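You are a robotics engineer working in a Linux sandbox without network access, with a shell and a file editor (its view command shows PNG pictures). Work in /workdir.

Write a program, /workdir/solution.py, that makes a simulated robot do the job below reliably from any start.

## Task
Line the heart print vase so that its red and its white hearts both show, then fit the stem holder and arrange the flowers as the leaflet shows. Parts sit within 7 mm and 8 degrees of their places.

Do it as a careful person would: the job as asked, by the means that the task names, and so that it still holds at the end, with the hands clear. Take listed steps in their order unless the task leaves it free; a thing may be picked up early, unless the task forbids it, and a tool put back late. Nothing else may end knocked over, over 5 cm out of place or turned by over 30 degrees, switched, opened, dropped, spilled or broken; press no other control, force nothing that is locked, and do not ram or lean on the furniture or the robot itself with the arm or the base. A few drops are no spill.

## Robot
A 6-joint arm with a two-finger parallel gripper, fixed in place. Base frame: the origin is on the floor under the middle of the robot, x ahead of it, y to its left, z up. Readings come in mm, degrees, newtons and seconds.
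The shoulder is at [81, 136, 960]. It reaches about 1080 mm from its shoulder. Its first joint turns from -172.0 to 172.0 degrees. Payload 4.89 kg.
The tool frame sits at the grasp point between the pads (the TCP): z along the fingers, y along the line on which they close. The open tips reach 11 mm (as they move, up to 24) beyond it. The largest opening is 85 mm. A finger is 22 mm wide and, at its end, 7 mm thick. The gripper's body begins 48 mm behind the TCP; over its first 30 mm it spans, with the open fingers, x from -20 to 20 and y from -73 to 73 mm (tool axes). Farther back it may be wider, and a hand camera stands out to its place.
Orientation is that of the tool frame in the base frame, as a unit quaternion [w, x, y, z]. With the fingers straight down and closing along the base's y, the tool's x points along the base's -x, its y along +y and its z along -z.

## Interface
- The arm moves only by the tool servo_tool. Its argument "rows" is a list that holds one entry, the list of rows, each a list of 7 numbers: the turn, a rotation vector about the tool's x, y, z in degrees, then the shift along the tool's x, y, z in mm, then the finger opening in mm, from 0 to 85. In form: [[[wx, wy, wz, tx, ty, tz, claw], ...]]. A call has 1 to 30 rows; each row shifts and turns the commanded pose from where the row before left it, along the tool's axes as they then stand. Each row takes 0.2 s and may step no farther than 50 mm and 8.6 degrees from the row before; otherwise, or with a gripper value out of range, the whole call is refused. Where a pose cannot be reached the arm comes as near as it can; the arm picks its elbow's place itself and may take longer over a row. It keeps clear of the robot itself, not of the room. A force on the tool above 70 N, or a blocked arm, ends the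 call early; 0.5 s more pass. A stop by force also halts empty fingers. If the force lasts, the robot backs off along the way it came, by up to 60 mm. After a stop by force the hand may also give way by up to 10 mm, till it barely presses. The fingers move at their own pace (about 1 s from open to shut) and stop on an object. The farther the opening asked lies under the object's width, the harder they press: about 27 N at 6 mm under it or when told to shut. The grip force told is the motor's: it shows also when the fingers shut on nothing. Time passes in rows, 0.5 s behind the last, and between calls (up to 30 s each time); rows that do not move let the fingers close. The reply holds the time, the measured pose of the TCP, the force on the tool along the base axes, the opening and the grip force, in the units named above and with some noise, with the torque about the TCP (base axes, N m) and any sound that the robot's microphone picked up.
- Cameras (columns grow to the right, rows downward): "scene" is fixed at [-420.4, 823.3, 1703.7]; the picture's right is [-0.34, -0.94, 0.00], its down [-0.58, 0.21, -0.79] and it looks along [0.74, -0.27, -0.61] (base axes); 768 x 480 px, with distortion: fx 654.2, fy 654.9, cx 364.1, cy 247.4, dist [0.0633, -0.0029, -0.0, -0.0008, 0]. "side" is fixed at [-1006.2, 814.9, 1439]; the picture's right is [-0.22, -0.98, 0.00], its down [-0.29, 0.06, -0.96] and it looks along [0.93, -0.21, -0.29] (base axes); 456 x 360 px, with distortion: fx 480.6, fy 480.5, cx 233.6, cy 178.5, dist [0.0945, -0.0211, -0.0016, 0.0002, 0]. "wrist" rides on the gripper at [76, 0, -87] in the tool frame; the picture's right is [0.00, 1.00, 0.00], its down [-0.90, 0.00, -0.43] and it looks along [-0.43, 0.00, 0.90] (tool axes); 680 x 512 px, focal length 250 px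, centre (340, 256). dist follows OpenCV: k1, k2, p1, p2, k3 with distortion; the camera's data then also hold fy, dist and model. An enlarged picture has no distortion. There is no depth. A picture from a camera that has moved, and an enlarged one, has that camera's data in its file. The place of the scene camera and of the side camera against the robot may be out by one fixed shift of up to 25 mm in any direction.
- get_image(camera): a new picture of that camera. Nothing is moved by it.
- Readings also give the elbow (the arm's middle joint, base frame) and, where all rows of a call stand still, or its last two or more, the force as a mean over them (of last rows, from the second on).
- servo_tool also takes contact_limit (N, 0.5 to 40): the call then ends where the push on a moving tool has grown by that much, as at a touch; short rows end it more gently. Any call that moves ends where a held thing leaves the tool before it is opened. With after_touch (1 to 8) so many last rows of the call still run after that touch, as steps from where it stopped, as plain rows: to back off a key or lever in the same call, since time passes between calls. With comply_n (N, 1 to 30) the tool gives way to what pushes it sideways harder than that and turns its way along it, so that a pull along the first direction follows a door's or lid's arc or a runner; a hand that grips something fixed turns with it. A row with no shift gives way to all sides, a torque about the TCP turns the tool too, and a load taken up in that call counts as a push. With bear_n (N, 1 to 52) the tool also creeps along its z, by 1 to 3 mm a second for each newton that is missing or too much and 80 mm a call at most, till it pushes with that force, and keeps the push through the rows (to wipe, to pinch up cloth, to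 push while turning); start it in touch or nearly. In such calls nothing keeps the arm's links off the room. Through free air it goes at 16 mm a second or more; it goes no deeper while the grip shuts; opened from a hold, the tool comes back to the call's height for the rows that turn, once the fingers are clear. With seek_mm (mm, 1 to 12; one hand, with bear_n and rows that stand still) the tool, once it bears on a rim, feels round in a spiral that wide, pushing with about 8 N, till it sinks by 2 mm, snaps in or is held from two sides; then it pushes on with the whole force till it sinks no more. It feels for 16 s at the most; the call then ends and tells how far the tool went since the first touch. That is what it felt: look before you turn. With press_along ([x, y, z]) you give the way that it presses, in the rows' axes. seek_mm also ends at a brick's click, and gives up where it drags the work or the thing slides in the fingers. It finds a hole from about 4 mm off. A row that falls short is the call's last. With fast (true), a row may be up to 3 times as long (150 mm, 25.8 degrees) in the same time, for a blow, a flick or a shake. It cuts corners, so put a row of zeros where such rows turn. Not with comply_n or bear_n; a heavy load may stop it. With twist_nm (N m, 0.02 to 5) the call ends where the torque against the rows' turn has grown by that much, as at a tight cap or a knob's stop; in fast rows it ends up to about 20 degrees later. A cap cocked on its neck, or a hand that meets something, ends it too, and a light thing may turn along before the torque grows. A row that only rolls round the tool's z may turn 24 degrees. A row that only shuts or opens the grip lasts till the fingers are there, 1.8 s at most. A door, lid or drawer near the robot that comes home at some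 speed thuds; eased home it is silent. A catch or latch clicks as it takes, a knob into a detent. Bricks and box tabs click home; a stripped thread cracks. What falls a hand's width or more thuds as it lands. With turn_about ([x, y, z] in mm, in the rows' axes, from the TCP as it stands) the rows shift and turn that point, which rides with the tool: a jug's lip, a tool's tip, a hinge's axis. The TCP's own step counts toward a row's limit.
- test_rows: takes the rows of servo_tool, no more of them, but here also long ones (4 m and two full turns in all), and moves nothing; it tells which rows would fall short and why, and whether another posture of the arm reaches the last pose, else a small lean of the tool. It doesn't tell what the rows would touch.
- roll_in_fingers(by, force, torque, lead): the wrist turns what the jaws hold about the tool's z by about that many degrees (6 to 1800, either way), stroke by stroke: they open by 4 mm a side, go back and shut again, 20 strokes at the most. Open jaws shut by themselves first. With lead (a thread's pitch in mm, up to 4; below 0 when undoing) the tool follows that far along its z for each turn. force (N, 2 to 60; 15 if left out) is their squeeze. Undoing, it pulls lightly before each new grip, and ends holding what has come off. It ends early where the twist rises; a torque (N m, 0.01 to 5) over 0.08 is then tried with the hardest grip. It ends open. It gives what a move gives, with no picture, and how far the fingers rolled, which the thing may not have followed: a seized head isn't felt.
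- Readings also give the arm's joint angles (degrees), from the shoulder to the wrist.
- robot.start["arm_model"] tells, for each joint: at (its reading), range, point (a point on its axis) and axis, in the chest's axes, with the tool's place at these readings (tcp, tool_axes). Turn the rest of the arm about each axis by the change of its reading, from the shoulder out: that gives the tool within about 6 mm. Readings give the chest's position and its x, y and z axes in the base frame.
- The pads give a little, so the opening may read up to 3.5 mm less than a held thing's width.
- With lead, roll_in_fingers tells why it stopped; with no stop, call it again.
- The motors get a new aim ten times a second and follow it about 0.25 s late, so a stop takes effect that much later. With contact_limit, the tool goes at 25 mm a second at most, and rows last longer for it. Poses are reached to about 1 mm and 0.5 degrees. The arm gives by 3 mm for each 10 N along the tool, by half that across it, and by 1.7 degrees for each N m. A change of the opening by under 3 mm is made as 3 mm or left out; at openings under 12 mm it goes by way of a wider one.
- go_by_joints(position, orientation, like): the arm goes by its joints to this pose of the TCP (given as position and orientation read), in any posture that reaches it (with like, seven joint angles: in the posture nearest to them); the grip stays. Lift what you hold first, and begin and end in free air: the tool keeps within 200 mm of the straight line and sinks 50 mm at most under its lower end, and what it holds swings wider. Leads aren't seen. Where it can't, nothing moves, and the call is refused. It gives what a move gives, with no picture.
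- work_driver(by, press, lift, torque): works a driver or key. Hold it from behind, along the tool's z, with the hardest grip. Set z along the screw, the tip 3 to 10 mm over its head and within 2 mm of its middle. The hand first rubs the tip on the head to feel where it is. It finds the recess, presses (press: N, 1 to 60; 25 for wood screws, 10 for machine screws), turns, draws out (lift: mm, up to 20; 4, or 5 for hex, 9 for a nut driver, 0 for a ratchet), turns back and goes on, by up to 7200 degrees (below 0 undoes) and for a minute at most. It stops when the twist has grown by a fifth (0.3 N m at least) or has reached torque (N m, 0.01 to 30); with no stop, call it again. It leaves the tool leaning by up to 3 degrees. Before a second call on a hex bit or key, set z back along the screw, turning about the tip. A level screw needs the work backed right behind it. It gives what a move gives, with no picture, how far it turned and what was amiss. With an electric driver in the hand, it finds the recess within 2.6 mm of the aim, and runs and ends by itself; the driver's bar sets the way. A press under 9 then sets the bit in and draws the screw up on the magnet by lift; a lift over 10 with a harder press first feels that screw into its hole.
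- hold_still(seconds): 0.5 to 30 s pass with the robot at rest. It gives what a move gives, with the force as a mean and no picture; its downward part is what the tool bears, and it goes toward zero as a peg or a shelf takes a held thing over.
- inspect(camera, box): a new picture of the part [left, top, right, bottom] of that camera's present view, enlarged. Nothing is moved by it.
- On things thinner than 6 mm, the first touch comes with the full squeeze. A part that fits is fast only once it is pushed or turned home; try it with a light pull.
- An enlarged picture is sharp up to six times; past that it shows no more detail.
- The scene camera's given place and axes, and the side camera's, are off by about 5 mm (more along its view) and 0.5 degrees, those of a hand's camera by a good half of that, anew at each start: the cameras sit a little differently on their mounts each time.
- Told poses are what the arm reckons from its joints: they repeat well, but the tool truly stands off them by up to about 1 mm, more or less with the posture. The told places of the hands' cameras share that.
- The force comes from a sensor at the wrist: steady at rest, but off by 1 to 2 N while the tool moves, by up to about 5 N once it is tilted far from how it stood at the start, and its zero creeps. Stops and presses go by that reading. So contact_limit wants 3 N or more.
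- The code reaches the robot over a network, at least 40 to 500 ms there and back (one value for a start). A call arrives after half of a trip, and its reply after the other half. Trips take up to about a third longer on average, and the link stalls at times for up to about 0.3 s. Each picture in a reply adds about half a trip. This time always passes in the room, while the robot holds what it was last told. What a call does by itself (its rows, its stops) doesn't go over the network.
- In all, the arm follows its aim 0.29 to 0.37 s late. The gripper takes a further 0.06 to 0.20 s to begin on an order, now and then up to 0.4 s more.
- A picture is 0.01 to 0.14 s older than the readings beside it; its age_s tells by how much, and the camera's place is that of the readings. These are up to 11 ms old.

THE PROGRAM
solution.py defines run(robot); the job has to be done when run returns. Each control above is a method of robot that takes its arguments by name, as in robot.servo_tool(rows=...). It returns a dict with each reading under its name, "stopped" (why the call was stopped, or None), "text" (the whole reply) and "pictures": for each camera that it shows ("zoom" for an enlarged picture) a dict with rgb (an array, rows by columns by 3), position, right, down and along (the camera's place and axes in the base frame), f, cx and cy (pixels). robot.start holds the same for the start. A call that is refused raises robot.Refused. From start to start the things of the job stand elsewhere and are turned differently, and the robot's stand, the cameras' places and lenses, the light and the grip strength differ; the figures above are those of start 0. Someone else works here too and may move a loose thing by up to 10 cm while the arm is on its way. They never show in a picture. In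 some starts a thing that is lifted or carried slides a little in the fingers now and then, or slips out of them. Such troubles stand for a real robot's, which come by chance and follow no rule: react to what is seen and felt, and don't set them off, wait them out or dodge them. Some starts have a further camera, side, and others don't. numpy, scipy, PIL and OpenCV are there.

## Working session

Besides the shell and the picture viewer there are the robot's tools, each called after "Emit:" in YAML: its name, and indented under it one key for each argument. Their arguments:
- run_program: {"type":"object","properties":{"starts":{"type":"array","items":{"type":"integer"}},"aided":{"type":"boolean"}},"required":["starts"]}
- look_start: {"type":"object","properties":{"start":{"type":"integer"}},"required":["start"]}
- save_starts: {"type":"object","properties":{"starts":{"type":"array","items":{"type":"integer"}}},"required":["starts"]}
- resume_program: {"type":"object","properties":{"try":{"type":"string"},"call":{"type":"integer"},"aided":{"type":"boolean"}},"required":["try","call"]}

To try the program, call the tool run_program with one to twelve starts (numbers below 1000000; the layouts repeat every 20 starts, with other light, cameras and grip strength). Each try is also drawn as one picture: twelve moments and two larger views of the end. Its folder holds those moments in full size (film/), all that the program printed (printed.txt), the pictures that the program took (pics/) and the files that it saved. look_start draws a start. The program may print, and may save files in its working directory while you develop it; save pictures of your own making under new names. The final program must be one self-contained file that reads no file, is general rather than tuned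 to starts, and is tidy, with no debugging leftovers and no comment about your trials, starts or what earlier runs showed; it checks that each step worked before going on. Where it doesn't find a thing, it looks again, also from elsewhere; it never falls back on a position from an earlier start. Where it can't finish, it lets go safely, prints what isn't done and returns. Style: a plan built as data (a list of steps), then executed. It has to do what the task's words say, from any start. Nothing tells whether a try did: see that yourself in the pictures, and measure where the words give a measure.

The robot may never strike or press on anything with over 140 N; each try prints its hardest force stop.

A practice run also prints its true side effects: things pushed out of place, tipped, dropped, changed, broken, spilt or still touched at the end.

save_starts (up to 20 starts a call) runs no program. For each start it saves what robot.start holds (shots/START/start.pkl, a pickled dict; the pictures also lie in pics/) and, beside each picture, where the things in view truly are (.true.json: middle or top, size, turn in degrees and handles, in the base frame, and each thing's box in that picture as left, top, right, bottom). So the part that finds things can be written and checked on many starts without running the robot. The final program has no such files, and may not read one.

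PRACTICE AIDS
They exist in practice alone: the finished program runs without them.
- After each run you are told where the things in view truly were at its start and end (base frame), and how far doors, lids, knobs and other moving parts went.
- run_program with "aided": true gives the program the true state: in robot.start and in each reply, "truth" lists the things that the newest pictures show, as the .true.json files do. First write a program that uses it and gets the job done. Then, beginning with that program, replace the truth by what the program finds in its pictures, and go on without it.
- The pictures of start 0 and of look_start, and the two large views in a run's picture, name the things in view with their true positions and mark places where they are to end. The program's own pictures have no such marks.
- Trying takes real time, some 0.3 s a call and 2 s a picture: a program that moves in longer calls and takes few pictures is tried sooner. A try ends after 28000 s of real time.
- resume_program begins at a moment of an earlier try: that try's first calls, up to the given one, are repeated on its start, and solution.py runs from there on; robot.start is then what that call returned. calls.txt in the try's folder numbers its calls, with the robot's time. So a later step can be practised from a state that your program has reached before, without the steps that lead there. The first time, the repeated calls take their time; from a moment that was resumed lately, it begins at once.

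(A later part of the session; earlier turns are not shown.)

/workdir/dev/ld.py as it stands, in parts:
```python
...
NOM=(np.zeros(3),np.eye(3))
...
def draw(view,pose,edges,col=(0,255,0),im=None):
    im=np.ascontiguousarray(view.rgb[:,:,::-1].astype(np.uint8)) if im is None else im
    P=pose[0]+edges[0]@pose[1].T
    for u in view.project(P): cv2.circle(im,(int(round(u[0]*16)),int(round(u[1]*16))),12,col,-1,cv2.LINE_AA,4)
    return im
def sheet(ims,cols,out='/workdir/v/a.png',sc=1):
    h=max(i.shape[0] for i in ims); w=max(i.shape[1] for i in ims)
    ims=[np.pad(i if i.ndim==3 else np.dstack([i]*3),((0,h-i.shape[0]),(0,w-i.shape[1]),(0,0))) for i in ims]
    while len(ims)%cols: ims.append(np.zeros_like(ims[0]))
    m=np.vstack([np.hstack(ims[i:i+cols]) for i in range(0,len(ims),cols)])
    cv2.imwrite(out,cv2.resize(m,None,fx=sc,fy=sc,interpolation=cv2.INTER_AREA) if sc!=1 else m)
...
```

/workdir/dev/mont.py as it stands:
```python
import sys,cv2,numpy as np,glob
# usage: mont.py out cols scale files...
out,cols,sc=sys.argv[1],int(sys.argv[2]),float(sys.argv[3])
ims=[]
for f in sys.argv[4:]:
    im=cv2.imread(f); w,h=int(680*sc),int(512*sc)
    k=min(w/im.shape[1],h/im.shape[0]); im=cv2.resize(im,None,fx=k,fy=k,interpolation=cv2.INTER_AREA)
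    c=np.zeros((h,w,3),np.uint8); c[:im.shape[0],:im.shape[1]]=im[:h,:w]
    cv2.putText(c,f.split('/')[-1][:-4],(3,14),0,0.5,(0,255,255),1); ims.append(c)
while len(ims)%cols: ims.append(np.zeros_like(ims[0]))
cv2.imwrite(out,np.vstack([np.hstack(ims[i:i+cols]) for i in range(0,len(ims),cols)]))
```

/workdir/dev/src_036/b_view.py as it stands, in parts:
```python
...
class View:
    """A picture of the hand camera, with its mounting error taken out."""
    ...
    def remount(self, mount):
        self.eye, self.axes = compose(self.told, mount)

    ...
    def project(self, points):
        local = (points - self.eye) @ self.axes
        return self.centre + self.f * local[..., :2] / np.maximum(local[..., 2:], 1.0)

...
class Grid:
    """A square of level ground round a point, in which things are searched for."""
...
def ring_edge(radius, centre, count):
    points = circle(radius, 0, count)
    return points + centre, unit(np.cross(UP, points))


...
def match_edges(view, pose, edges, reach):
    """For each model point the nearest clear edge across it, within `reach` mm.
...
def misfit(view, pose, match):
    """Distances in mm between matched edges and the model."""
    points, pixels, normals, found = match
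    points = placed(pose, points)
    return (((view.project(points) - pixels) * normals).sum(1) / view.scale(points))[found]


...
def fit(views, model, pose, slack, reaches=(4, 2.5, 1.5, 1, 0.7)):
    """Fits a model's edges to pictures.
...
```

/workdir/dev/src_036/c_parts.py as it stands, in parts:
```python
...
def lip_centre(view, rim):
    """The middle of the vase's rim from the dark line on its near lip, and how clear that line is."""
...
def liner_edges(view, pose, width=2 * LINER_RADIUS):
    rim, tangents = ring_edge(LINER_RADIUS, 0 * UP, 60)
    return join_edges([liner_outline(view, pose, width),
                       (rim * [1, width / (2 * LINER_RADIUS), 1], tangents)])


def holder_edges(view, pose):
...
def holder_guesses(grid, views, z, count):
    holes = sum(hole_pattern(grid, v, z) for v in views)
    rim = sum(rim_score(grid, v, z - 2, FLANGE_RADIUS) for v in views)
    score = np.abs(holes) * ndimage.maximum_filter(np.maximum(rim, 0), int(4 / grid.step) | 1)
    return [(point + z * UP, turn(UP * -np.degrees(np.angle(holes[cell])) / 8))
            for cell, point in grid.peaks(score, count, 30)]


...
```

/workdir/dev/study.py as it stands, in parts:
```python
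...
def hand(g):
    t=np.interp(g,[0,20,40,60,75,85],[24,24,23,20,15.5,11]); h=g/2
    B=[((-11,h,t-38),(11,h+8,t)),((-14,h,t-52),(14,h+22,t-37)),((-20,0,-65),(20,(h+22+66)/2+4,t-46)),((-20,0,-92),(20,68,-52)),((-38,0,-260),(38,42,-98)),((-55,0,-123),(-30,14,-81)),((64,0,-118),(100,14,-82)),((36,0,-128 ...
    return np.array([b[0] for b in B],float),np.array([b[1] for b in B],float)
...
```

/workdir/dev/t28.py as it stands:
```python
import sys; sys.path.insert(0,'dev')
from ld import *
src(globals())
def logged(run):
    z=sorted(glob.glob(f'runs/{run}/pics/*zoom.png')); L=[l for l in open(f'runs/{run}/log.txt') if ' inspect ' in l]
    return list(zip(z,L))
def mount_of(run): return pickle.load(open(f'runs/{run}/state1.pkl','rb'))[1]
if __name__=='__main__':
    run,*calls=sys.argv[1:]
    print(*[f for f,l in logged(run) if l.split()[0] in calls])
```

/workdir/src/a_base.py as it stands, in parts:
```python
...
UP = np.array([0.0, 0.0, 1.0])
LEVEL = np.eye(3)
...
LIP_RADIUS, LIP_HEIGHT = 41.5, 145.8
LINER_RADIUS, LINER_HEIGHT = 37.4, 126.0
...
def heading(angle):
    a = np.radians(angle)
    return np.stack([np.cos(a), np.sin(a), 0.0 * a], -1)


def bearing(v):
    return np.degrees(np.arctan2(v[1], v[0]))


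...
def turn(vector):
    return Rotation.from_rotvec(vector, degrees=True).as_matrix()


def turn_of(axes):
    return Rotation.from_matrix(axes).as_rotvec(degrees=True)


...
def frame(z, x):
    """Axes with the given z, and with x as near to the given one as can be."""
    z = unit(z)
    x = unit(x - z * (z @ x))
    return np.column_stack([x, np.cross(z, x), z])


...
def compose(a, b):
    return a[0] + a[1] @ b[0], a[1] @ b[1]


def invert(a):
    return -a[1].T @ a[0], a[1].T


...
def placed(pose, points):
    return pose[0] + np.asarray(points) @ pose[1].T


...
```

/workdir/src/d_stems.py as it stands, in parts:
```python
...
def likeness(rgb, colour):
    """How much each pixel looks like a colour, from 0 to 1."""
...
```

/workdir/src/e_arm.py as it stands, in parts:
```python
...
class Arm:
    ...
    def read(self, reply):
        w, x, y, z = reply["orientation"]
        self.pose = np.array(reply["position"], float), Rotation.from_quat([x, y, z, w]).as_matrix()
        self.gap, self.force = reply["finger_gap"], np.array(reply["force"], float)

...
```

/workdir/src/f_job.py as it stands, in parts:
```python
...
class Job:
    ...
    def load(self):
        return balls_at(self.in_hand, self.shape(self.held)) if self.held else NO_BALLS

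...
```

```bash
cd /workdir && for s in 61 62 63 64 65 66 68 69 70 71 72; do grep -A40 '=== step 3' runs/039_start$s/log.txt | grep 'fit heart' | sort -t= -k2 -r | head -1 | cut -c25-100 | tr '\n' ' '; grep -A50 '=== step 3' runs/039_start$s/log.txt | grep -m1 'neck_shift' | cut -c9-30 | tr '\n' ' ';  grep 'calibrate' runs/039_start$s/log.txt | cut -c20-45; done; grep -n 'liner_edges\|inspect' runs/039_start67/log.txt | sed -n 8,42p | cut -c1-125; python3 dev/mont.py v/a.png 3 0.62 $(python3 dev/t28.py 039_start67 $(grep 'look<see_held_part' runs/039_start67/log.txt | awk '{print $1}' | sed -n '1p;2p;3p;5p;8p;10p'))
```

```text
 [706.8 530.9 763.9] d[-0.9 -0.4  0.9] turn[0.3 0.9 0.2] q=1.00   neck_shift -2.0  mount [-1.  -1.   1.4] [0.
 [705.4 538.6 767.8] d[ 0.8 -0.2  0.8] turn[ 0.6 -0.7 -5.1] q=0.94   neck_shift -4.6  mount [ 1.7  2.  -4. ] [-0
 [676.6 544.4 764.6] d[-1.  -0.5  1.6] turn[0.2 1.1 0.6] q=1.00   neck_shift -2.4  mount [-0.6  2.7  7. ] [-0
 [701.  525.1 764.4] d[-1.2 -0.1  1.4] turn[-0.2  1.   0.1] q=0.94   neck_shift -2.6  mount [-0.5 -0.5  6.3] [0.
 [702.2 544.3 765. ] d[-1.5 -0.3  2. ] turn[-0.6  0.7 -0.2] q=1.00   neck_shift -1.6  mount [-1.2  0.3  0.9] [-0
 [695.  535.8 768.8] d[-0.6 -0.1  1.8] turn[0.8 0.1 9.2] q=0.88   neck_shift -4.6  mount [-0.2  1.2  3. ] [ 0
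 [703.1 534.6 764.5] d[-1.3 -0.3  1.5] turn[0.5 1.1 0.8] q=0.94   neck_shift -2.6  mount [-1.4 -0.4 -1. ] [ 0
 [694.4 527.  764.6] d[-0.5 -0.5  1.6] turn[0.2 1.1 0.6] q=0.98   neck_shift -2.6  mount [ 0.8 -0.3  3.1] [-0
 [673.9 536.9 762.7] d[-0.6 -1.1 -0.3] turn[-0.3  1.3 -0.4] q=0.98   neck_shift -2.6  mount [ 2.7 -2.1  1.2] [ 0
 [672.9 548.6 764.2] d[-0.6 -1.   1.2] turn[-0.5  0.9 -0.3] q=0.97   neck_shift -2.4  mount [ 0.  -1.8  2.9] [0.
 [696.7 544.9 763.1] d[ 0.4 -0.4  0.1] turn[-0.3  1.2  0.3] q=1.00   neck_shift -2.4  mount [-0.4  0.1  4.1] [-0
23:       > fit liner_edges [536.  690.2 894. ] d[ 0.5  0.4 -0. ] turn[-0.3  0.  -0. ] q=0.43 
24:       > fit liner_edges [334.8 677.3 891.8] d[-0.7  1.5 -2.2] turn[-0.   0.3 -0. ] q=0.46 
25:       > fit liner_edges [676.9 546.4 890.7] d[ 1.4  2.6 -3.3] turn[-0.4 -0.2  0. ] q=0.40 
26:       > fit liner_edges [655.4 613.6 896.8] d[-2.1 -2.2  2.8] turn[ 0.1  0.  -0. ] q=0.29 
29:  9        look<view<survey                   inspect [267, 168, 400, 268]
32: 11        look<view<survey                   inspect [266, 161, 420, 277]
35: 13        look<view<survey                   inspect [273, 173, 400, 269]
38: 15        look<view<survey                   inspect [271, 176, 419, 287]
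47: 17        look<view<find                     inspect [236, 147, 459, 316]
52: 18        look<is_lined<line_vase            inspect [266, 156, 428, 279]
57: 20        look<view<find                     inspect [229, 131, 472, 314]
58:       > fit liner_edges [404.6 814.3 893.9] d[-0.9  0.5 -0.1] turn[-0.  0.  0.] q=0.39 
59:       > fit liner_edges [402.6 815.2 894.1] d[-0.3 -0.8  0.1] turn[ 0.1 -0.  -0. ] q=0.89 
60:       > fit liner_edges [405.2 814.3 886.2] d[-0.3  0.5  0.2] turn[-0.1  0.2 -0. ] q=0.25 
61:       > fit liner_edges [404.7 818.4 890.7] d[-1.4 -3.2  4.7] turn[-0.  -0.3 -0. ] q=0.78 
64: 22        look<check<pick                    inspect [214, 92, 466, 281]
65:       > fit liner_edges [402.  814.9 894.3] d[-0.6 -0.3  0.3] turn[ 0.1 -0.1 -0. ] q=0.95 
66:       > fit liner_edges [402.  814.9 894.2] d[-0.4 -0.1  0.2] turn[ 0.2 -0.1 -0. ] q=0.95 
70: 26        look<check<pick                    inspect [189, 113, 491, 341]
71:       > fit liner_edges [402.1 814.6 894.3] d[ 0.1 -0.3  0.3] turn[-0.  0. -0.] q=0.96 
72:       > fit liner_edges [402.1 814.6 894.3] d[-0.4 -0.8  0.3] turn[ 0.1 -0.1 -0. ] q=0.93 
77: 30        look<see_held_part<over_vase       inspect [173, 90, 506, 341]
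78:       > fit liner_edges [ 530.   685.7 1057.8] d[-0.6 -0.7  0.7] turn[ 0.1 -0.3 -0.2] q=0.81 
79:       > fit liner_edges [ 529.5  684.4 1058.5] d[-1.  -2.1  1.4] turn[ 0.7 -0.4 -0.5] q=0.87 
85: 34        look<see_held_part<nest            inspect [182, 106, 496, 343]
86:       > fit liner_edges [ 531.1  685.9 1034. ] d[0.2 0.1 0.5] turn[ 0.2 -0.2  0.3] q=0.85 
87:       > fit liner_edges [ 531.4  686.3 1033.3] d[ 0.5  0.5 -0.1] turn[-0.1 -0.   0.4] q=0.81 
91: 37        look<see_held_part<nest            inspect [182, 106, 496, 343]
92:       > fit liner_edges [ 529.9  686.4 1032.8] d[-0.1  0.4 -0. ] turn[ 0.1 -0.3  0.3] q=0.82 
93:       > fit liner_edges [ 529.6  686.  1033.5] d[-0.3 -0.   0.7] turn[ 0.5 -0.6  0.2] q=0.90 
97: 40        look<see_held_part<nest            inspect [182, 106, 496, 343]
98:       > fit liner_edges [ 532.1  686.3 1032.1] d[ 0.3  0.5 -0.2] turn[-0.3 -0.1  0. ] q=0.86 
99:       > fit liner_edges [ 531.5  685.6 1033.3] d[-0.3 -0.2  1.1] turn[ 0.5 -0.7  0.2] q=0.88 
103: 43        look<see_held_part<nest            inspect [182, 106, 496, 343]
104:       > fit liner_edges [ 530.7  684.2 1031.6] d[ 0.2 -0.3  0.6] turn[ 0.1 -0.2 -0.7] q=0.84 
```

View /workdir/v/a.png

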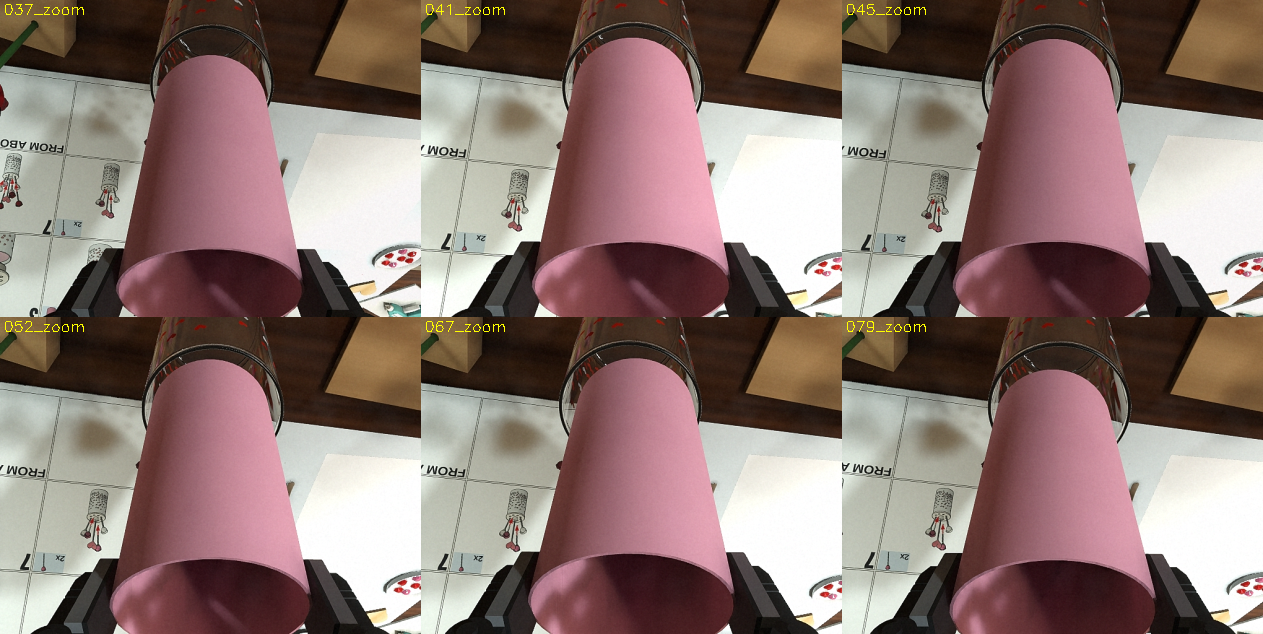

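```bash
cd /workdir && grep -n 'calibrate\|vase_edges\|lip_centre\|see_held_part in\|feel<nest' runs/039_start67/log.txt | sed 's/stopped in.*//; s/| at/at/; s/mid.*//' | cut -c1-150 | head -36
```

```text
43:       > calibrate mount [ 0.1  0.3 -5.3] [ 0.   0.1 -0. ] holder [323.6 743.3 805.7] err 0.11 (0.7s)
49:       > fit vase_edges [530.5 685.7 905.7] d[-1.  -0.1  0.7] turn[ 0.1 -0.1  0. ] q=0.78 
50:       > fit vase_edges [530.4 685.8 905.7] d[-0.1  0.2  0.7] turn[ 0.1 -0.1  0. ] q=0.82 
80:       > see_held_part in hand [-4.2 -0.3  2.2] axis [-23.7  -0.1 -52.2] at [ 529.5  684.4 1058.5] 
81:       > lip_centre [530.4 686.2 905. ] d[ 0.   0.4 -0.7] 0.43 
84: 33   49.5 feel<nest<line_vase                11 [ 527.8  682.2 1033.7] F [-1.9  1.2 -0.5] g 70.3 3.8 
88:       > see_held_part in hand [-4.6 -0.4  1.8] axis [-23.4   0.  -52.3] at [ 531.1  685.9 1034. ] 
90: 36   53.2 feel<nest<line_vase                11 [ 526.8  682.4 1033.1] F [-0.9  1.1 -1.7] g 70.3 4.0 
94:       > see_held_part in hand [-4.3 -0.   1.5] axis [-23.    0.1 -52.5] at [ 529.6  686.  1033.5] 
96: 39   56.8 feel<nest<line_vase                11 [ 528.7  682.2 1032.5] F [-1.6  0.5 -1.8] g 70.3 3.0 
100:       > see_held_part in hand [-4.4 -0.2  1.1] axis [-22.9   0.2 -52.5] at [ 531.5  685.6 1033.3] 
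102: 42   60.5 feel<nest<line_vase                11 [ 527.3  680.9 1031.2] F [-1.4  1.5 -2.1] g 70.3 3.4 
106:       > see_held_part in hand [-4.4 -0.7  1.6] axis [-23.4   0.1 -52.3] at [ 530.7  684.2 1031.6] 
108: 45   64.2 feel<nest<line_vase                11 [ 527.3  684.3 1031.1] F [-0.8  1.  -2. ] g 70.3 3.7 
112:       > see_held_part in hand [-3.7 -0.3 -0.8] axis [-21.9   0.1 -52.9] at [ 529.4  686.6 1033.3] 
117: 51   70.6 feel<nest<line_vase                11 [ 528.2  686.4 1030.5] F [-1.2  0.8 -1.6] g 70.3 3.4 
121:       > see_held_part in hand [-4.1 -0.  -1.6] axis [-21.5  -0.2 -53.1] at [ 530.2  688.9 1033.6] 
123: 54   74.2 feel<nest<line_vase                11 [ 526.2  685.  1029.3] F [-1.8  0.9 -1.5] g 70.3 3.6 
127:       > see_held_part in hand [-4.  -0.2 -1.5] axis [-21.8  -0.3 -53. ] at [ 528.2  687.4 1032.2] 
129: 57   78.1 feel<nest<line_vase                11 [ 528.8  683.3 1028. ] F [-1.2  1.2 -1.9] g 70.3 3.4 
133:       > see_held_part in hand [-3.1 -0.5 -2.8] axis [-23.   -0.4 -52.5] at [ 530.3  684.4 1031.8] 
139: 64   85.8 feel<nest<line_vase                11 [ 531.1  683.5 1025.9] F [-1.4  0.9 -1.4] g 70.3 3.6 
143:       > see_held_part in hand [-4.4 -0.1 -2. ] axis [-23.7  -0.3 -52.2] at [ 533.1  686.1 1029.5] 
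145: 67   89.8 feel<nest<line_vase                11 [ 531.6  686.2 1024.4] F [-0.9  1.4 -1.4] g 70.3 3.9 
149:       > see_held_part in hand [-1.  -0.1 -7.2] axis [-25.2  -0.2 -51.5] at [ 530.5  684.6 1031.4] 
153: 72   95.3 feel<nest<line_vase                11 [ 534.2  689.  1023.4] F [-1.4  1.2 -1.1] g 70.3 3.4 
157:       > see_held_part in hand [  1.9  -1.8 -11. ] axis [-26.9  -1.2 -50.6] at [ 531.1  683.  1032.5] 
161: 77  100.8 feel<nest<line_vase                11 [ 535.   693.4 1022.5] F [-1.2  1.5 -1.1] g 70.3 3.3 
170:       > see_held_part in hand [  4.2  -1.7 -13. ] axis [-29.1  -0.8 -49.3] at [ 529.4  685.  1032.2] 
192:       > fit vase_edges [530.3 685.9 905.8] d[-0.1 -0.3  0.8] turn[ 0.1 -0.1  0. ] q=0.72 
193:       > fit vase_edges [529.5 684.3 906.3] d[-0.7 -0.9  1.3] turn[ 0.1 -0.  -0. ] q=0.72 
262:       > fit vase_edges [530.5 685.8 905.7] d[ 0.2 -0.1  0.7] turn[ 0.1 -0.   0. ] q=0.68 
263:       > fit vase_edges [530.  684.6 905.7] d[-0.1 -0.3  0.7] turn[ 0.  0. -0.] q=0.66 
332:       > fit vase_edges [529.9 684.8 905.8] d[-0.5 -1.   0.8] turn[ 0.1 -0.1  0. ] q=0.63 
333:       > fit vase_edges [529.8 684.7 905.7] d[-0.4 -0.8  0.7] turn[ 0. -0.  0.] q=0.69 
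402:       > fit vase_edges [529.7 684.6 905.9] d[-0.1 -0.2  0.9] turn[ 0. -0.  0.] q=0.71 
```

```bash
cd /workdir && for s in 61 63 64 67 68 69 71; do grep -m1 'see_held_part in' runs/039_start$s/log.txt | cut -c24-75 | tr '\n' ' '; grep -m1 lip_centre runs/039_start$s/log.txt | cut -c20-70;  done; cat > dev/t31.py <<'E'
import sys; sys.path.insert(0,"dev")
from t28 import *
import re
V=lambda s:np.array(re.split('[ ,]+',s.strip()),float)
ims=[]
for s in sys.argv[1:]:
    run=f'039_start{s}'; m=mount_of(run); L=open(f'runs/{run}/log.txt').read()
    f=[f for f,l in logged(run) if 'see_held_part<over_vase' in l][0]
    v=View(load(f),m,None)
    l=re.search(r'see_held_part in hand.*?at \[(.*?)\]',L); p=V(l.group(1)); rim=V(re.search(r'lip_centre \[(.*?)\]',L).group(1))
    pose,q=fit([v],partial(liner_edges,width=70.3),(p,frame(UP,-v.axes[:,1])),(2,2,2,2,2,2))
    im=draw(v,pose,liner_edges(v,pose,70.3)); im=draw(v,(rim+.8*UP,LEVEL),ring_edge(LIP_RADIUS,0*UP,60),(0,255,255),im)
    u=v.project(rim); print(s,q,placed(pose,-126*UP),rim,v.eye)
    ims.append(cv2.resize(cv2.getRectSubPix(im,(260,220),tuple(map(float,u))),None,fx=2.3,fy=2.3,interpolation=cv2.INTER_CUBIC))
sheet(ims,2)
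E
python3 dev/t31.py 67 64
```

```text
in hand [-5.3  0.9  4.2] axis [-24.3   0.3 -51.9] |   [534.3 692.4 905. ] d[-0.4 -0.6 -0.4] 0.44 
in hand [-4.1  0.1  2.1] axis [-24.   -0.3 -52. ] |   [560.7 691.7 905. ] d[ 1.6  1.2 -1.4] 0.41 
in hand [-5.5  0.   4. ] axis [-24.5  -0.1 -51.8] |   [478.5 666.9 905. ] d[-0.8 -0.8 -0. ] 0.35 
in hand [-4.2 -0.3  2.2] axis [-23.7  -0.1 -52.2] |   [530.4 686.2 905. ] d[ 0.   0.4 -0.7] 0.43 
in hand [-5.4 -0.4  3.9] axis [-24.2  -0.2 -51.9] |   [554.8 677.5 905. ] d[ 0.  -0.2 -0.6] 0.37 
in hand [-5.4  0.2  3.5] axis [-24.5   0.3 -51.8] |   [552.2 660.4 905. ] d[ 0.   0.4 -0.6] 0.31 
in hand [-6.5  0.2  5.7] axis [-25.    0.  -51.5] |   [517.  646.2 905. ] d[-0.4 -0.2 -0.2] 0.28 
67 0.8787878787878788 [530.67 685.71 932.53] [530.4 686.2 905. ] [ 458.33  593.57 1107.9 ]
64 0.8072289156626506 [478.58 666.63 931.23] [478.5 666.9 905. ] [ 415.91  578.59 1099.22]
```

View /workdir/v/a.png

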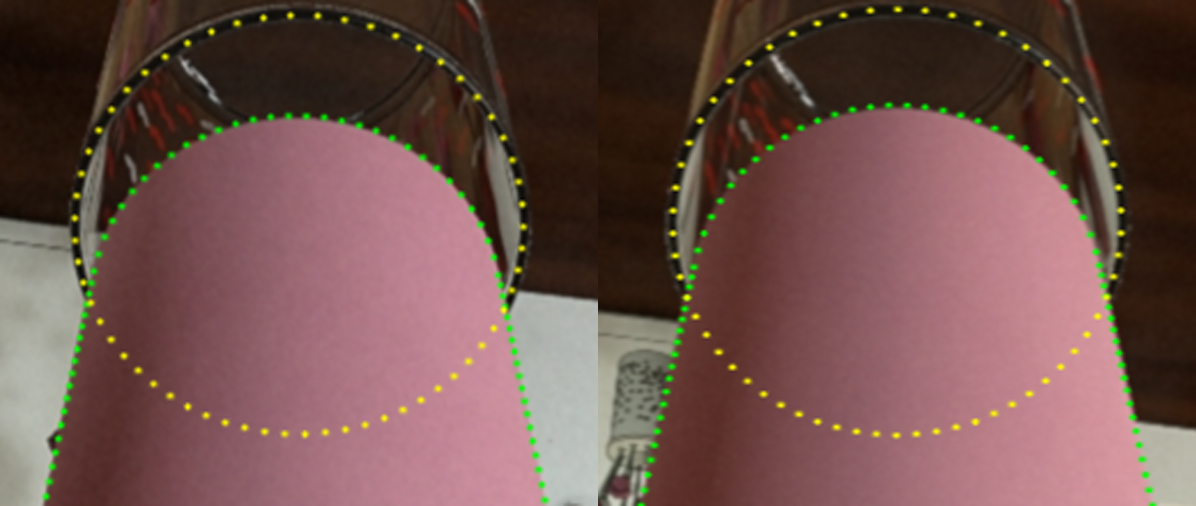

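```bash
cd /workdir && cat > dev/t32.py <<'E'
import sys; sys.path.insert(0,"dev")
from t28 import *
import re
np.set_printoptions(precision=1,suppress=True)
V=lambda s:np.array(re.split('[ ,]+',s.strip()),float)
def cal(views,holder,sz,extra=()):
    apart = [fit([v], holder_edges, holder_guesses(Grid(holder[0], 70, 0.7), [v], holder[0][2], 1)[0],(5, 5, 5, 1, 1, 5))[0] for v in views]
    matches = []
    for view, pose in zip(views, apart):
        steps = np.round(turn_of(holder[1] @ pose[1].T)[2] / 45)
        pose = pose[0], pose[1] @ turn(45 * steps * UP)
        matches.append(match_edges(view, pose, holder_edges(view, pose), 0.7))
    def unpack(x): return (x[:3], turn(x[3:6])), (holder[0] + x[6:9], turn(x[9] * UP) @ holder[1])
    def residuals(x):
        mount, pose = unpack(x)
        for view in views: view.remount(mount)
        gaps = np.concatenate([misfit(v, pose, m) for v, m in zip(views, matches)])
        return np.concatenate([0.1 * gaps / 0.4, x[:3] / 3, x[3:6] / 0.3, [x[8] / sz]])
    return unpack(least_squares(residuals, np.zeros(10), loss="soft_l1").x)
R=[]
for d in sorted(glob.glob('runs/039*')+glob.glob('runs/037*')):
    run=d[5:]; G=logged(run); st=pickle.load(open(d+'/state1.pkl','rb')); H=st[0]['holder'][2]['pose']; H=(np.append(H[0][:2],804),H[1])
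    mk=lambda key,m=NOM:[View(load(f),m,None) for f,l in G if key in l]
    hv=mk('check<pick') 
    pk=[(f,l) for f,l in G if 'pick' in l]; Ls=open(d+'/log.txt').read()
    idx=[int(l.split()[0]) for f,l in pk]; s2=re.search(r'=== step 2.*?call (\d+)',Ls)
    if not s2: s2=9999
    else: s2=int(s2.group(1))
    lv=[View(load(f),NOM,None) for f,l in pk if int(l.split()[0])<s2][-1]
    hv=[View(load(f),NOM,None) for f,l in pk if int(l.split()[0])>s2][:2]
    lp=V(re.findall(r'fit liner_edges \[(.*?)\]',Ls.split('grip<pick')[0])[-1])
    row=[]
    for name,sz,add in (('old',3,0),('tight',.2,0),('close',.2,1),('closefree',3,1)):
        vs=mk('view<survey')+(hv[:1] if add else [])
        for v in vs: v.remount(NOM)
        m,h=cal(vs,H,sz)
        lv.remount(m); zl=fit([lv],liner_edges,(lp,LEVEL),(3,3,5,.1,.1,.01),(3,2,1.2,.8))[0][0][2]-894
        zh=np.nan
        if hv: hv[1].remount(m); zh=fit([hv[1]],holder_edges,h,(3,3,5,.1,.1,3),(3,2,1.2,.8))[0][0][2]-804
        row+=[m[0][2],h[0][2]-804,zl,zh]
    R.append(row); print(run[9:],np.array(row))
print(np.nanmedian(R,0),'\n',np.nanstd(R,0))
E
python3 dev/t32.py
```

```text
Traceback (most recent call last):
  File "/workdir/dev/t32.py", line 36, in <module>
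    m,h=cal(vs,H,sz)
        ~~~^^^^^^^^^
  File "/workdir/dev/t32.py", line 7, in cal
    apart = [fit([v], holder_edges, holder_guesses(Grid(holder[0], 70, 0.7), [v], holder[0][2], 1)[0],(5, 5, 5, 1, 1, 5))[0] for v in views]
                                    ~~~~~~~~~~~~~~~~~~~~~~~~~~~~~~~~~~~~~~~~~~~~~~~~~~~~~~~~~~~~~~^^^
IndexError: list index out of range
```

```bash
cd /workdir && sed -i "s/        m,h=cal(vs,H,sz)/        try: m,h=cal(vs,H,sz)\n        except IndexError: row+=[np.nan]*4; continue/" dev/t32.py && python3 dev/t32.py
```

```text
49 [nan nan nan nan nan nan nan nan nan nan nan nan nan nan nan nan]
57 [nan nan nan nan nan nan nan nan nan nan nan nan nan nan nan nan]
59 [nan nan nan nan nan nan nan nan nan nan nan nan nan nan nan nan]
60 [nan nan nan nan nan nan nan nan nan nan nan nan nan nan nan nan]
61 [nan nan nan nan nan nan nan nan nan nan nan nan nan nan nan nan]
62 [nan nan nan nan nan nan nan nan nan nan nan nan nan nan nan nan]
63 [nan nan nan nan nan nan nan nan nan nan nan nan nan nan nan nan]
64 [nan nan nan nan nan nan nan nan nan nan nan nan nan nan nan nan]
65 [nan nan nan nan nan nan nan nan nan nan nan nan nan nan nan nan]
66 [nan nan nan nan nan nan nan nan nan nan nan nan nan nan nan nan]
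67 [nan nan nan nan nan nan nan nan nan nan nan nan nan nan nan nan]
68 [nan nan nan nan nan nan nan nan nan nan nan nan nan nan nan nan]
69 [nan nan nan nan nan nan nan nan nan nan nan nan nan nan nan nan]
70 [nan nan nan nan nan nan nan nan nan nan nan nan nan nan nan nan]
71 [nan nan nan nan nan nan nan nan nan nan nan nan nan nan nan nan]
72 [ 2.4 -0.5  0.5  0.6  2.1 -0.   1.   1.1  2.3 -0.   0.8  0.9  2.6 -0.4  0.3  0.4]
[ 2.4 -0.5  0.5  0.6  2.1 -0.   1.   1.1  2.3 -0.   0.8  0.9  2.6 -0.4  0.3  0.4] 
 [0. 0. 0. 0. 0. 0. 0. 0. 0. 0. 0. 0. 0. 0. 0. 0.]
```

```bash
cd /workdir && sed -i "s/mk('view<survey')/mk('look<view<survey')/" dev/t32.py && python3 dev/t32.py
```

```text
49 [ 3.4  0.1 -0.8 -0.4  3.5  0.  -1.  -0.6  3.3  0.  -0.7 -0.3  3.3  0.1 -0.6 -0.2]
57 [-4.5 -0.  -0.7 -0.6 -4.6 -0.  -0.7 -0.6 -4.9  0.  -0.6 -0.5 -5.   0.1 -0.5 -0.4]
59 [-1.5  1.2  0.7  0.9 -0.9  0.  -0.4 -0.2 -0.9  0.  -0.5 -0.2 -1.6  1.3  0.7  0.9]
60 [ 2.5  0.5  0.4  0.3  2.8  0.  -0.1 -0.1  2.6  0.  -0.2 -0.2  2.3  0.6  0.4  0.4]
61 [ 1.4  0.7 -0.1  0.2  1.8  0.  -0.6 -0.4  1.7  0.  -0.5 -0.3  1.3  0.6  0.1  0.3]
62 [-4.   0.  -1.1 -1.  -4.   0.  -1.1 -1.1 -4.5  0.  -0.7 -0.7 -4.5  0.  -0.7 -0.7]
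63 [ 7.   0.6  0.7  0.9  7.4  0.   0.1  0.4  7.5  0.  -0.4 -0.   7.   0.8  0.4  0.7]
64 [6.3 0.5 0.7 0.8 6.6 0.  0.3 0.3 6.6 0.  0.  0.1 6.3 0.6 0.6 0.7]
65 [ 0.9  1.9  1.1  1.8  2.   0.1 -0.5  0.1  1.6  0.1 -0.4  0.3  0.6  1.9  1.3  2. ]
66 [ 3.   0.9  0.6  0.7  3.5  0.  -0.2 -0.1  3.5  0.  -0.2 -0.   2.9  0.9  0.7  0.8]
67 [-5.3  1.7  0.3  nan -4.3  0.1 -1.2  nan -4.3  0.1 -1.2  nan -5.3  1.7  0.3  nan]
68 [-1.   1.6  0.7  0.9 -0.1  0.1 -0.6 -0.5 -0.2  0.1 -0.3 -0.2 -1.   1.4  1.   1.1]
69 [ 3.1  0.9  0.7  1.   3.6  0.  -0.2  0.1  3.6  0.  -0.3  0.   3.1  1.   0.6  0.9]
70 [ 1.2 -0.9 -1.2 -0.9  0.7 -0.  -0.4 -0.1  0.6 -0.  -0.6 -0.2  1.  -0.8 -1.3 -0.9]
71 [ 2.9  1.3  0.8  1.   3.6  0.  -0.4 -0.1  3.5  0.  -0.3 -0.   2.8  1.2  0.9  1.1]
72 [ 4.1 -0.3 -0.6 -0.5  3.9 -0.  -0.3 -0.2  3.8 -0.  -0.3 -0.2  4.  -0.2 -0.6 -0.4]
[ 2.   0.6  0.5  0.7  2.4  0.  -0.4 -0.1  2.2  0.  -0.4 -0.2  1.8  0.7  0.4  0.7] 
 [3.5 0.8 0.7 0.8 3.5 0.  0.4 0.4 3.6 0.  0.3 0.2 3.6 0.7 0.7 0.8]
```

```bash
cd /workdir && for s in 61 62 63 64 65 66 67 68 69 70 71 72; do echo $s $(grep -m1 'feel<nest<line' runs/039_start$s/log.txt | sed 's/.*F /F /' | cut -c1-42) $(grep -m1 '> nest' runs/039_start$s/log.txt | cut -c15-45); done; cat > dev/t33.py <<'E'
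import sys; sys.path.insert(0,"dev")
from t28 import *
import re
V=lambda s:np.array(re.split('[ ,]+',s.strip()),float)
ims=[]
for s,k in (a.split(':') for a in sys.argv[1:]):
    k=int(k); run=f'039_start{s}'; m=mount_of(run); L=open(f'runs/{run}/log.txt').read()
    f=[f for f,l in logged(run) if 'see_held_part<nest' in l][k]
    v=View(load(f),m,None)
    p=V(re.findall(r'see_held_part in hand.*?at \[(.*?)\]',L)[k+1]); rim=V(re.search(r'lip_centre \[(.*?)\]',L).group(1))
    pose,q=fit([v],partial(liner_edges,width=70.3),(p,frame(UP,-v.axes[:,1])),(2,2,2,2,2,2))
    r2=lip_centre(v,rim)
    im=draw(v,pose,liner_edges(v,pose,70.3)); im=draw(v,(rim+.8*UP,LEVEL),ring_edge(LIP_RADIUS,0*UP,60),(0,255,255),im)
    im=draw(v,(rim,LEVEL),ring_edge(LINER_RADIUS,0*UP,40),(255,255,0),im)
    u=v.project(rim); print(s,q,placed(pose,-126*UP),rim,r2)
    ims.append(cv2.resize(cv2.getRectSubPix(im,(260,200),tuple(map(float,u-[0,25]))),None,fx=2.3,fy=2.3,interpolation=cv2.INTER_CUBIC))
sheet(ims,2)
E
python3 dev/t33.py 67:0 67:3 63:0 68:0
```

```text
61 F [0.1 1.3 1.2] g 70.8 4.4 in at [ 0.2 -1. -16.2]
62 F [-1.1 0.7 -0.4] g 70.8 6.2 in at [ 0.1 -0.3 -15.5]
63 F [ 0.1 0.3 -0.3] g 70.7 4.4 stopped in r in at [ -1.2 0.4 -16.6] (1.3s
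64 F [-1.1 -0.3 2.1] g 70.8 4.7 in at [ -0.2 0.4 -15.5]
65 F [-1. 0.6 -0.7] g 71.1 6.0 in at [ -0.3 0.9 -15.1]
66 F [ 0.1 -0.2 1.1] g 70.8 4.7 in at [ 0.4 -0.2 -15.7]
67 F [-1.9 1.2 -0.5] g 70.3 3.8 stopped in r
68 F [-0.4 -1.1 0.1] g 70.4 5.0 stopped in r in at [ -0.9 -1.1 -15.9]
69 F [-1. 0. -0.8] g 71.0 3.9 stopped in r in at [ 0. -0.3 -16.2]
70 F [-0.9 1.8 0.2] g 70.8 5.2 in at [ -0.1 0.3 -16. ]
71 F [-0.5 0.6 -0.3] g 70.9 6.2 in at [ 0.4 0.7 -15.5]
72 F [ 1.2 -1.6 -0.6] g 71.3 6.6 in at [ -0.1 -0.3 -15.1]
67 0.8562874251497006 [531.32 686.63 907.77] [530.4 686.2 905. ] (array([530.6, 686.2, 905. ]), np.float32(0.506967))
67 0.7797619047619048 [528.83 683.32 905.76] [530.4 686.2 905. ] (array([530.8, 686. , 905. ]), np.float32(0.49901325))
63 0.7485029940119761 [560.9  691.11 907.92] [560.7 691.7 905. ] (array([561.1, 691.9, 905. ]), np.float32(0.46808824))
68 0.8922155688622755 [555.45 678.39 907.28] [554.8 677.5 905. ] (array([554.6, 676.9, 905. ]), np.float32(0.4360589))
```

View /workdir/v/a.png

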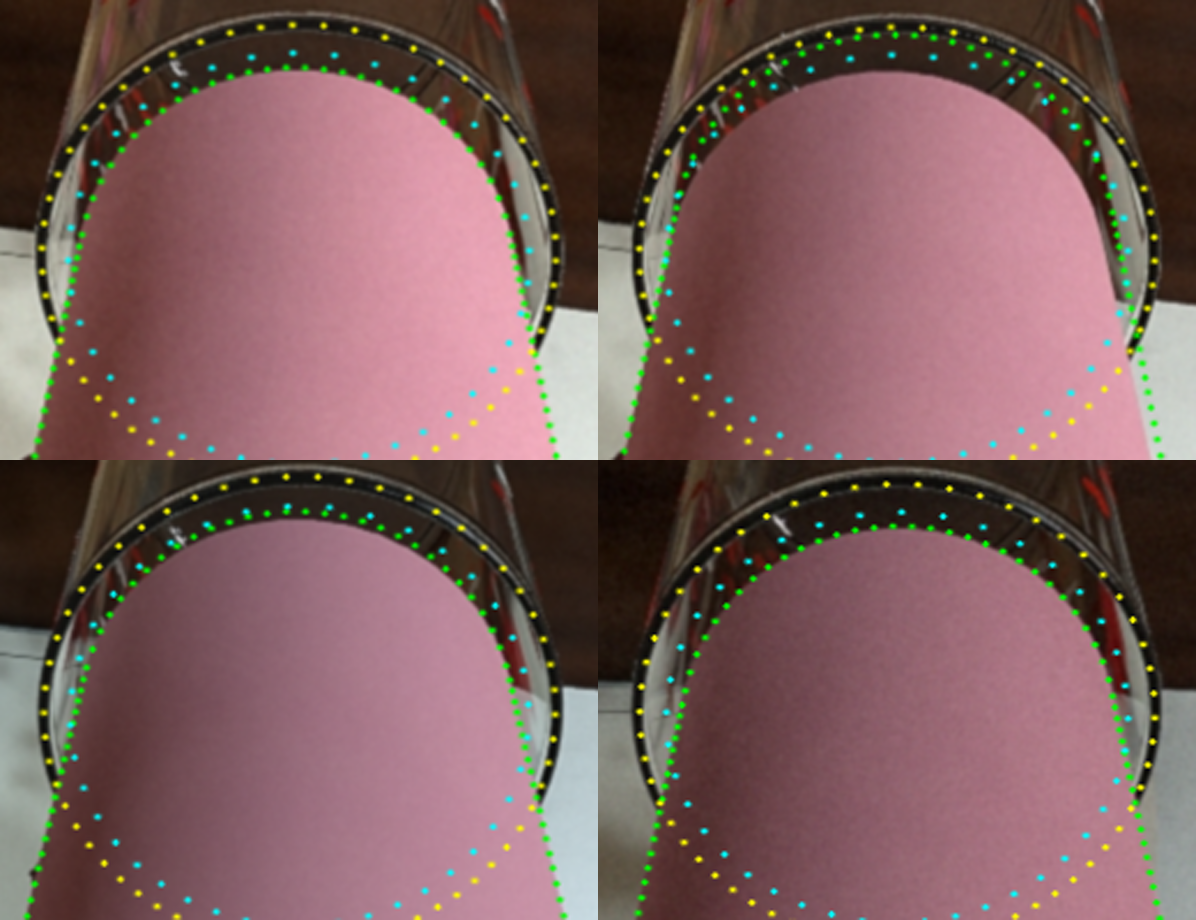

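```bash
cd /workdir && cat > dev/t34.py <<'E'
import sys; sys.path.insert(0,"dev")
from t28 import *
import re
V=lambda s:np.array(re.split('[ ,]+',s.strip()),float)
ims=[]
for s,k in (a.split(':') for a in sys.argv[1:]):
    k=int(k); run=f'039_start{s}'; m=mount_of(run); L=open(f'runs/{run}/log.txt').read()
    f=[f for f,l in logged(run) if 'see_held_part<nest' in l][k]
    v=View(load(f),m,None); r,g,b=np.moveaxis(v.rgb+4,-1,0)
    ims+= [v.rgb[:,:,::-1].astype(np.uint8),np.uint8(255*likeness(v.rgb,'pink')),np.uint8(np.clip(128+200*np.log(r*b/g**2),0,255))]
sheet(ims,6,sc=.33)
E
python3 dev/t34.py 67:3 67:11 63:0 68:0 61:0 65:0 70:0 72:0
```

```text
(no output)
```

View /workdir/v/a.png

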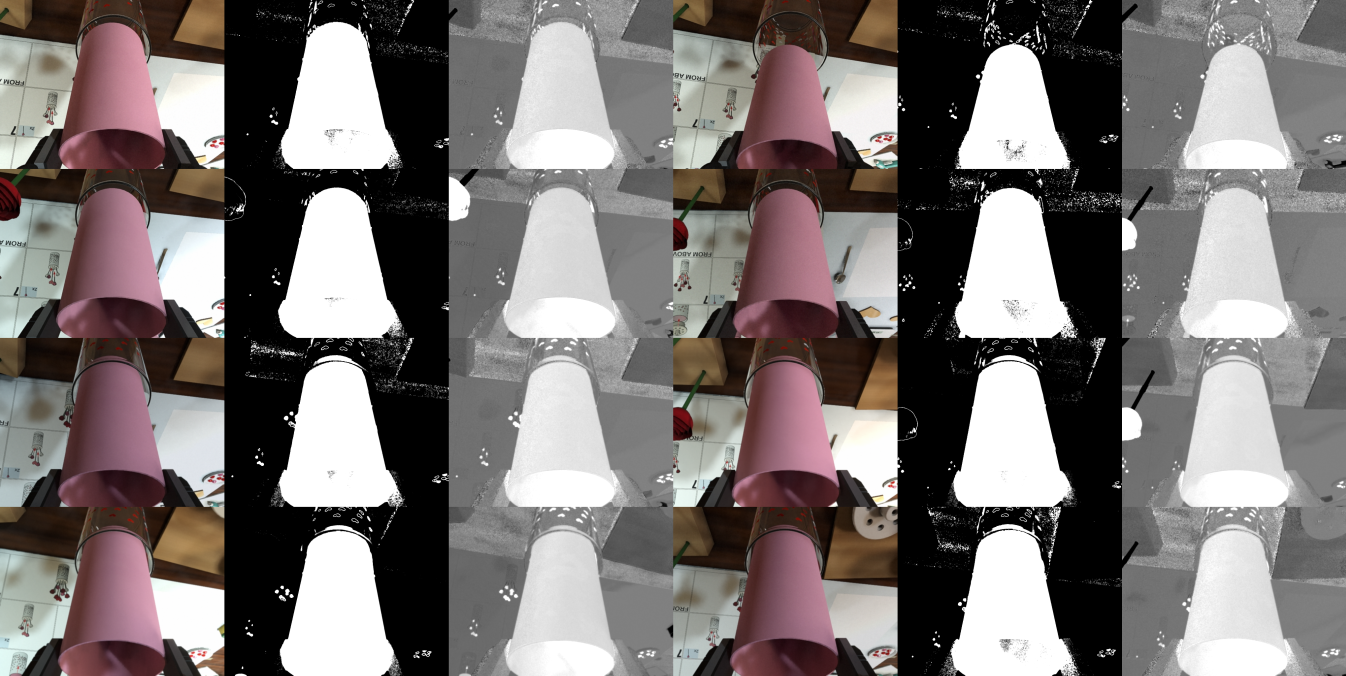

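```bash
cd /workdir && cat > dev/t35.py <<'E'
import sys; sys.path.insert(0,"dev")
from t28 import *
import re
np.set_printoptions(precision=1,suppress=True)
V=lambda s:np.array(re.split('[ ,]+',s.strip()),float)
def masked(v):
    o=copy.copy(v); o.rgb=v.rgb*likeness(v.rgb,'pink')[...,None]; return o
ims=[]
for s in sys.argv[1:]:
    run=f'039_start{s}'; m=mount_of(run); L=open(f'runs/{run}/log.txt').read().split('=== step 2')[0]
    P=[(f,l) for f,l in logged(run) if 'see_held_part' in l][:L.count('look<see_held_part')]
    gap=float(re.search(r'feel<nest<line.*? g ([0-9.]+)',L).group(1)); rim=V(re.search(r'lip_centre \[(.*?)\]',L).group(1))
    out=heading(bearing(rim)); B=np.array([out,np.cross(UP,out),UP]); ih=None
    for k,(f,l) in enumerate(P):
        v=View(load(f),m,None)
        cam=frame(np.array([-0.43,0,0.9]),np.array([0,1.,0])); ax=v.told[1]@cam.T; tool=(v.told[0]-ax@[76,0,-87],ax)
        if ih is None: ih=(np.array([-5.5,0,4.]),frame(np.array([-.4226,0,-.9063]),np.array([1.,0,0])))
        pose=compose(tool,ih); pose=pose[0],frame(pose[1][:,2],tool[1][:,0]); e=partial(liner_edges,width=gap)
        a,qa=fit([masked(v)],e,pose,(4,4,4,5,5,5),(8,6,4,2.5,1.5))
        b,qb=fit([v],e,a,(1,1,1,1,1,1),(1.2,.8,.7))
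        c,qc=max((fit([v],e,pose,sl,r) for sl,r in (((1, 1, 1, 1, 1, 1), (1.5, 1, 0.7)), ((4, 4, 4, 5, 5, 5), (8, 6, 4, 2.5, 1.5, 1, 0.7)))),key=lambda x:x[1])
        ih=compose(invert(tool),b); F=lambda p:B@(placed(p,-126*UP)-rim)
        print(s,k,'mask',F(a),f'{qa:.2f} fine',F(b),f'{qb:.2f} old',F(c),f'{qc:.2f} ih',ih[0],ih[1][:2,2]*57.3)
        if s=='67' and k in(1,4,8,12): ims.append(draw(v,b,e(v,b)))
sheet(ims,2)
E
python3 dev/t35.py 67 63 68 61 65
```

```text
67 0 mask [-0.4 -0.5 26.8] 0.93 fine [-0.2 -0.5 27.7] 0.88 old [-1.2 -0.6 26.2] 0.89 ih [-5.5 -0.1  1.5] [-23.5  -0.1]
67 1 mask [ 0.7 -0.4  2.1] 0.93 fine [ 0.9 -0.5  2.6] 0.83 old [ 0.9 -0.5  3. ] 0.87 ih [-5.6 -0.1  1.8] [-23.4  -0. ]
67 2 mask [0.9 0.6 1.7] 0.92 fine [1.  0.6 2.5] 0.90 old [1.  0.6 2.5] 0.90 ih [-5.3 -0.1  0.9] [-22.9   0.1]
67 3 mask [ 2.1 -1.3  1.9] 0.92 fine [ 2.2 -1.4  2.5] 0.91 old [ 2.2 -1.4  2.4] 0.90 ih [-5.5 -0.1  0.5] [-22.8   0.2]
67 4 mask [ 1.4 -1.6  1.5] 0.91 fine [ 1.5 -1.7  2.2] 0.89 old [ 1.5 -1.7  2.1] 0.89 ih [-5.1 -0.  -0.5] [-22.    0.3]
67 5 mask [3.8 1.2 1.9] 0.94 fine [3.9 1.2 2.5] 0.91 old [3.9 1.2 2.5] 0.90 ih [-5.2 -0.1 -1.2] [-21.8   0. ]
67 6 mask [2.6 1.8 2.2] 0.92 fine [2.8 1.8 2.8] 0.87 old [2.7 1.8 2.6] 0.89 ih [-5.2 -0.1 -2.2] [-21.3  -0.3]
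67 7 mask [2.2 3.3 2. ] 0.96 fine [2.3 3.2 2.8] 0.88 old [2.3 3.2 2.6] 0.91 ih [-4.9 -0.3 -3.4] [-20.3  -0.7]
67 8 mask [ 3.9 -0.7  1.8] 0.92 fine [ 4.  -0.8  2.4] 0.92 old [ 4.  -0.8  2.3] 0.92 ih [-4.8 -0.2 -4.6] [-19.4  -0.4]
67 9 mask [ 8.4 -3.5  2.6] 0.94 fine [ 8.5 -3.6  3.1] 0.92 old [ 8.5 -3.6  3. ] 0.93 ih [-5.2  0.1 -6.7] [-19.1   0.4]
67 10 mask [10.7 -2.6  2.2] 0.91 fine [10.8 -2.7  2.8] 0.97 old [10.8 -2.5  2.7] 0.96 ih [-5.4  0.  -8.2] [-18.8   0.4]
67 11 mask [20.1 -4.   3.3] 0.95 fine [20.2 -4.1  3.3] 0.95 old [20.2 -4.1  3.3] 0.95 ih [-5.8  0.1 -8.8] [-18.8   0.5]
67 12 mask [28.1 -1.4  4.2] 0.96 fine [28.2 -1.5  4.4] 0.98 old [28.2 -1.3  4.3] 0.96 ih [ -6.2  -0.3 -10.6] [-18.6  -0.4]
67 13 mask [27.4 -0.6  4.3] 0.98 fine [27.5 -0.6  4.4] 0.94 old [27.5 -0.5  4.4] 0.94 ih [ -6.2  -0.4 -10.6] [-18.6  -0.4]
67 14 mask [34.4  0.3 30.5] 0.91 fine [34.5  0.3 30.4] 0.93 old [34.5  0.3 30.5] 0.95 ih [ -6.2  -0.3 -10.7] [-18.5  -0.4]
67 15 mask [34.4  0.2 30.3] 0.93 fine [34.4  0.2 30.3] 0.96 old [34.4  0.2 30.3] 0.96 ih [ -6.1  -0.3 -10.7] [-18.5  -0.4]
63 0 mask [-2.9  1.5 27.9] 0.93 fine [-2.8  1.4 28.7] 0.87 old [-2.9  1.4 28.7] 0.84 ih [-5.5 -0.1  2. ] [-23.8  -0.3]
63 1 mask [ 0.3 -0.4  2.1] 0.94 fine [ 0.2 -0.5  2.5] 0.79 old [ 0.3 -0.5  2.6] 0.80 ih [-5.6 -0.1  2.1] [-23.8  -0.4]
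63 2 mask [2.5 0.3 2.5] 0.92 fine [2.1 0.1 2.6] 0.79 old [2.2 0.1 2.6] 0.80 ih [-5.7 -0.1  2. ] [-23.8  -0.3]
63 3 mask [ 1.7 -0.3  2.2] 0.95 fine [ 1.9 -0.4  2.9] 0.85 old [ 1.8 -0.4  2.8] 0.85 ih [-5.6 -0.1  0.4] [-23.2  -0.3]
63 4 mask [0.3 0.1 2. ] 0.94 fine [0.4 0.1 2.9] 0.86 old [0.4 0.1 2.9] 0.87 ih [-5.6 -0.1  0.1] [-22.8  -0.2]
63 5 mask [ -0.4   0.9 -16.7] 0.87 fine [ -0.8   0.8 -16.7] 0.87 old [ -0.4   0.8 -16.4] 0.87 ih [-5.7 -0.1  1.1] [-23.5  -0.3]
68 0 mask [-0.6  1.  26.4] 0.93 fine [-0.4  0.9 26.6] 0.93 old [-0.4  1.  26.6] 0.93 ih [-6.1 -0.4  3.6] [-24.2  -0.2]
68 1 mask [1.  0.2 1.7] 0.93 fine [1.2 0.1 2.1] 0.91 old [1.2 0.1 2.2] 0.90 ih [-5.9 -0.4  3.2] [-23.8  -0.2]
68 2 mask [ -0.8  -0.4 -15.8] 0.85 fine [ -1.2  -0.3 -16. ] 0.88 old [ -1.7  -0.2 -15.9] 0.89 ih [-6.  -0.5  3.7] [-24.2  -0.3]
61 0 mask [ 0.8  0.1 26. ] 0.93 fine [ 1.2  0.  26. ] 0.91 old [ 1.2  0.  26. ] 0.92 ih [-6.5  0.6  3.6] [-24.2   0.3]
61 1 mask [ -0.4  -0.8 -15.9] 0.86 fine [ -0.3  -0.9 -16. ] 0.84 old [ -0.2  -0.9 -15.9] 0.85 ih [-6.5  0.6  3.5] [-24.2   0.3]
65 0 mask [-2.2  1.3 27. ] 0.88 fine [-1.   1.1 26.4] 0.93 old [-1.3  1.2 26.7] 0.91 ih [-7.4  1.2  4.3] [-24.5   0.2]
65 1 mask [  0.4   0.8 -14.7] 0.90 fine [  0.7   0.8 -14.8] 0.90 old [  0.6   0.7 -14.8] 0.93 ih [-7.4  1.1  4.2] [-24.3   0.2]
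```

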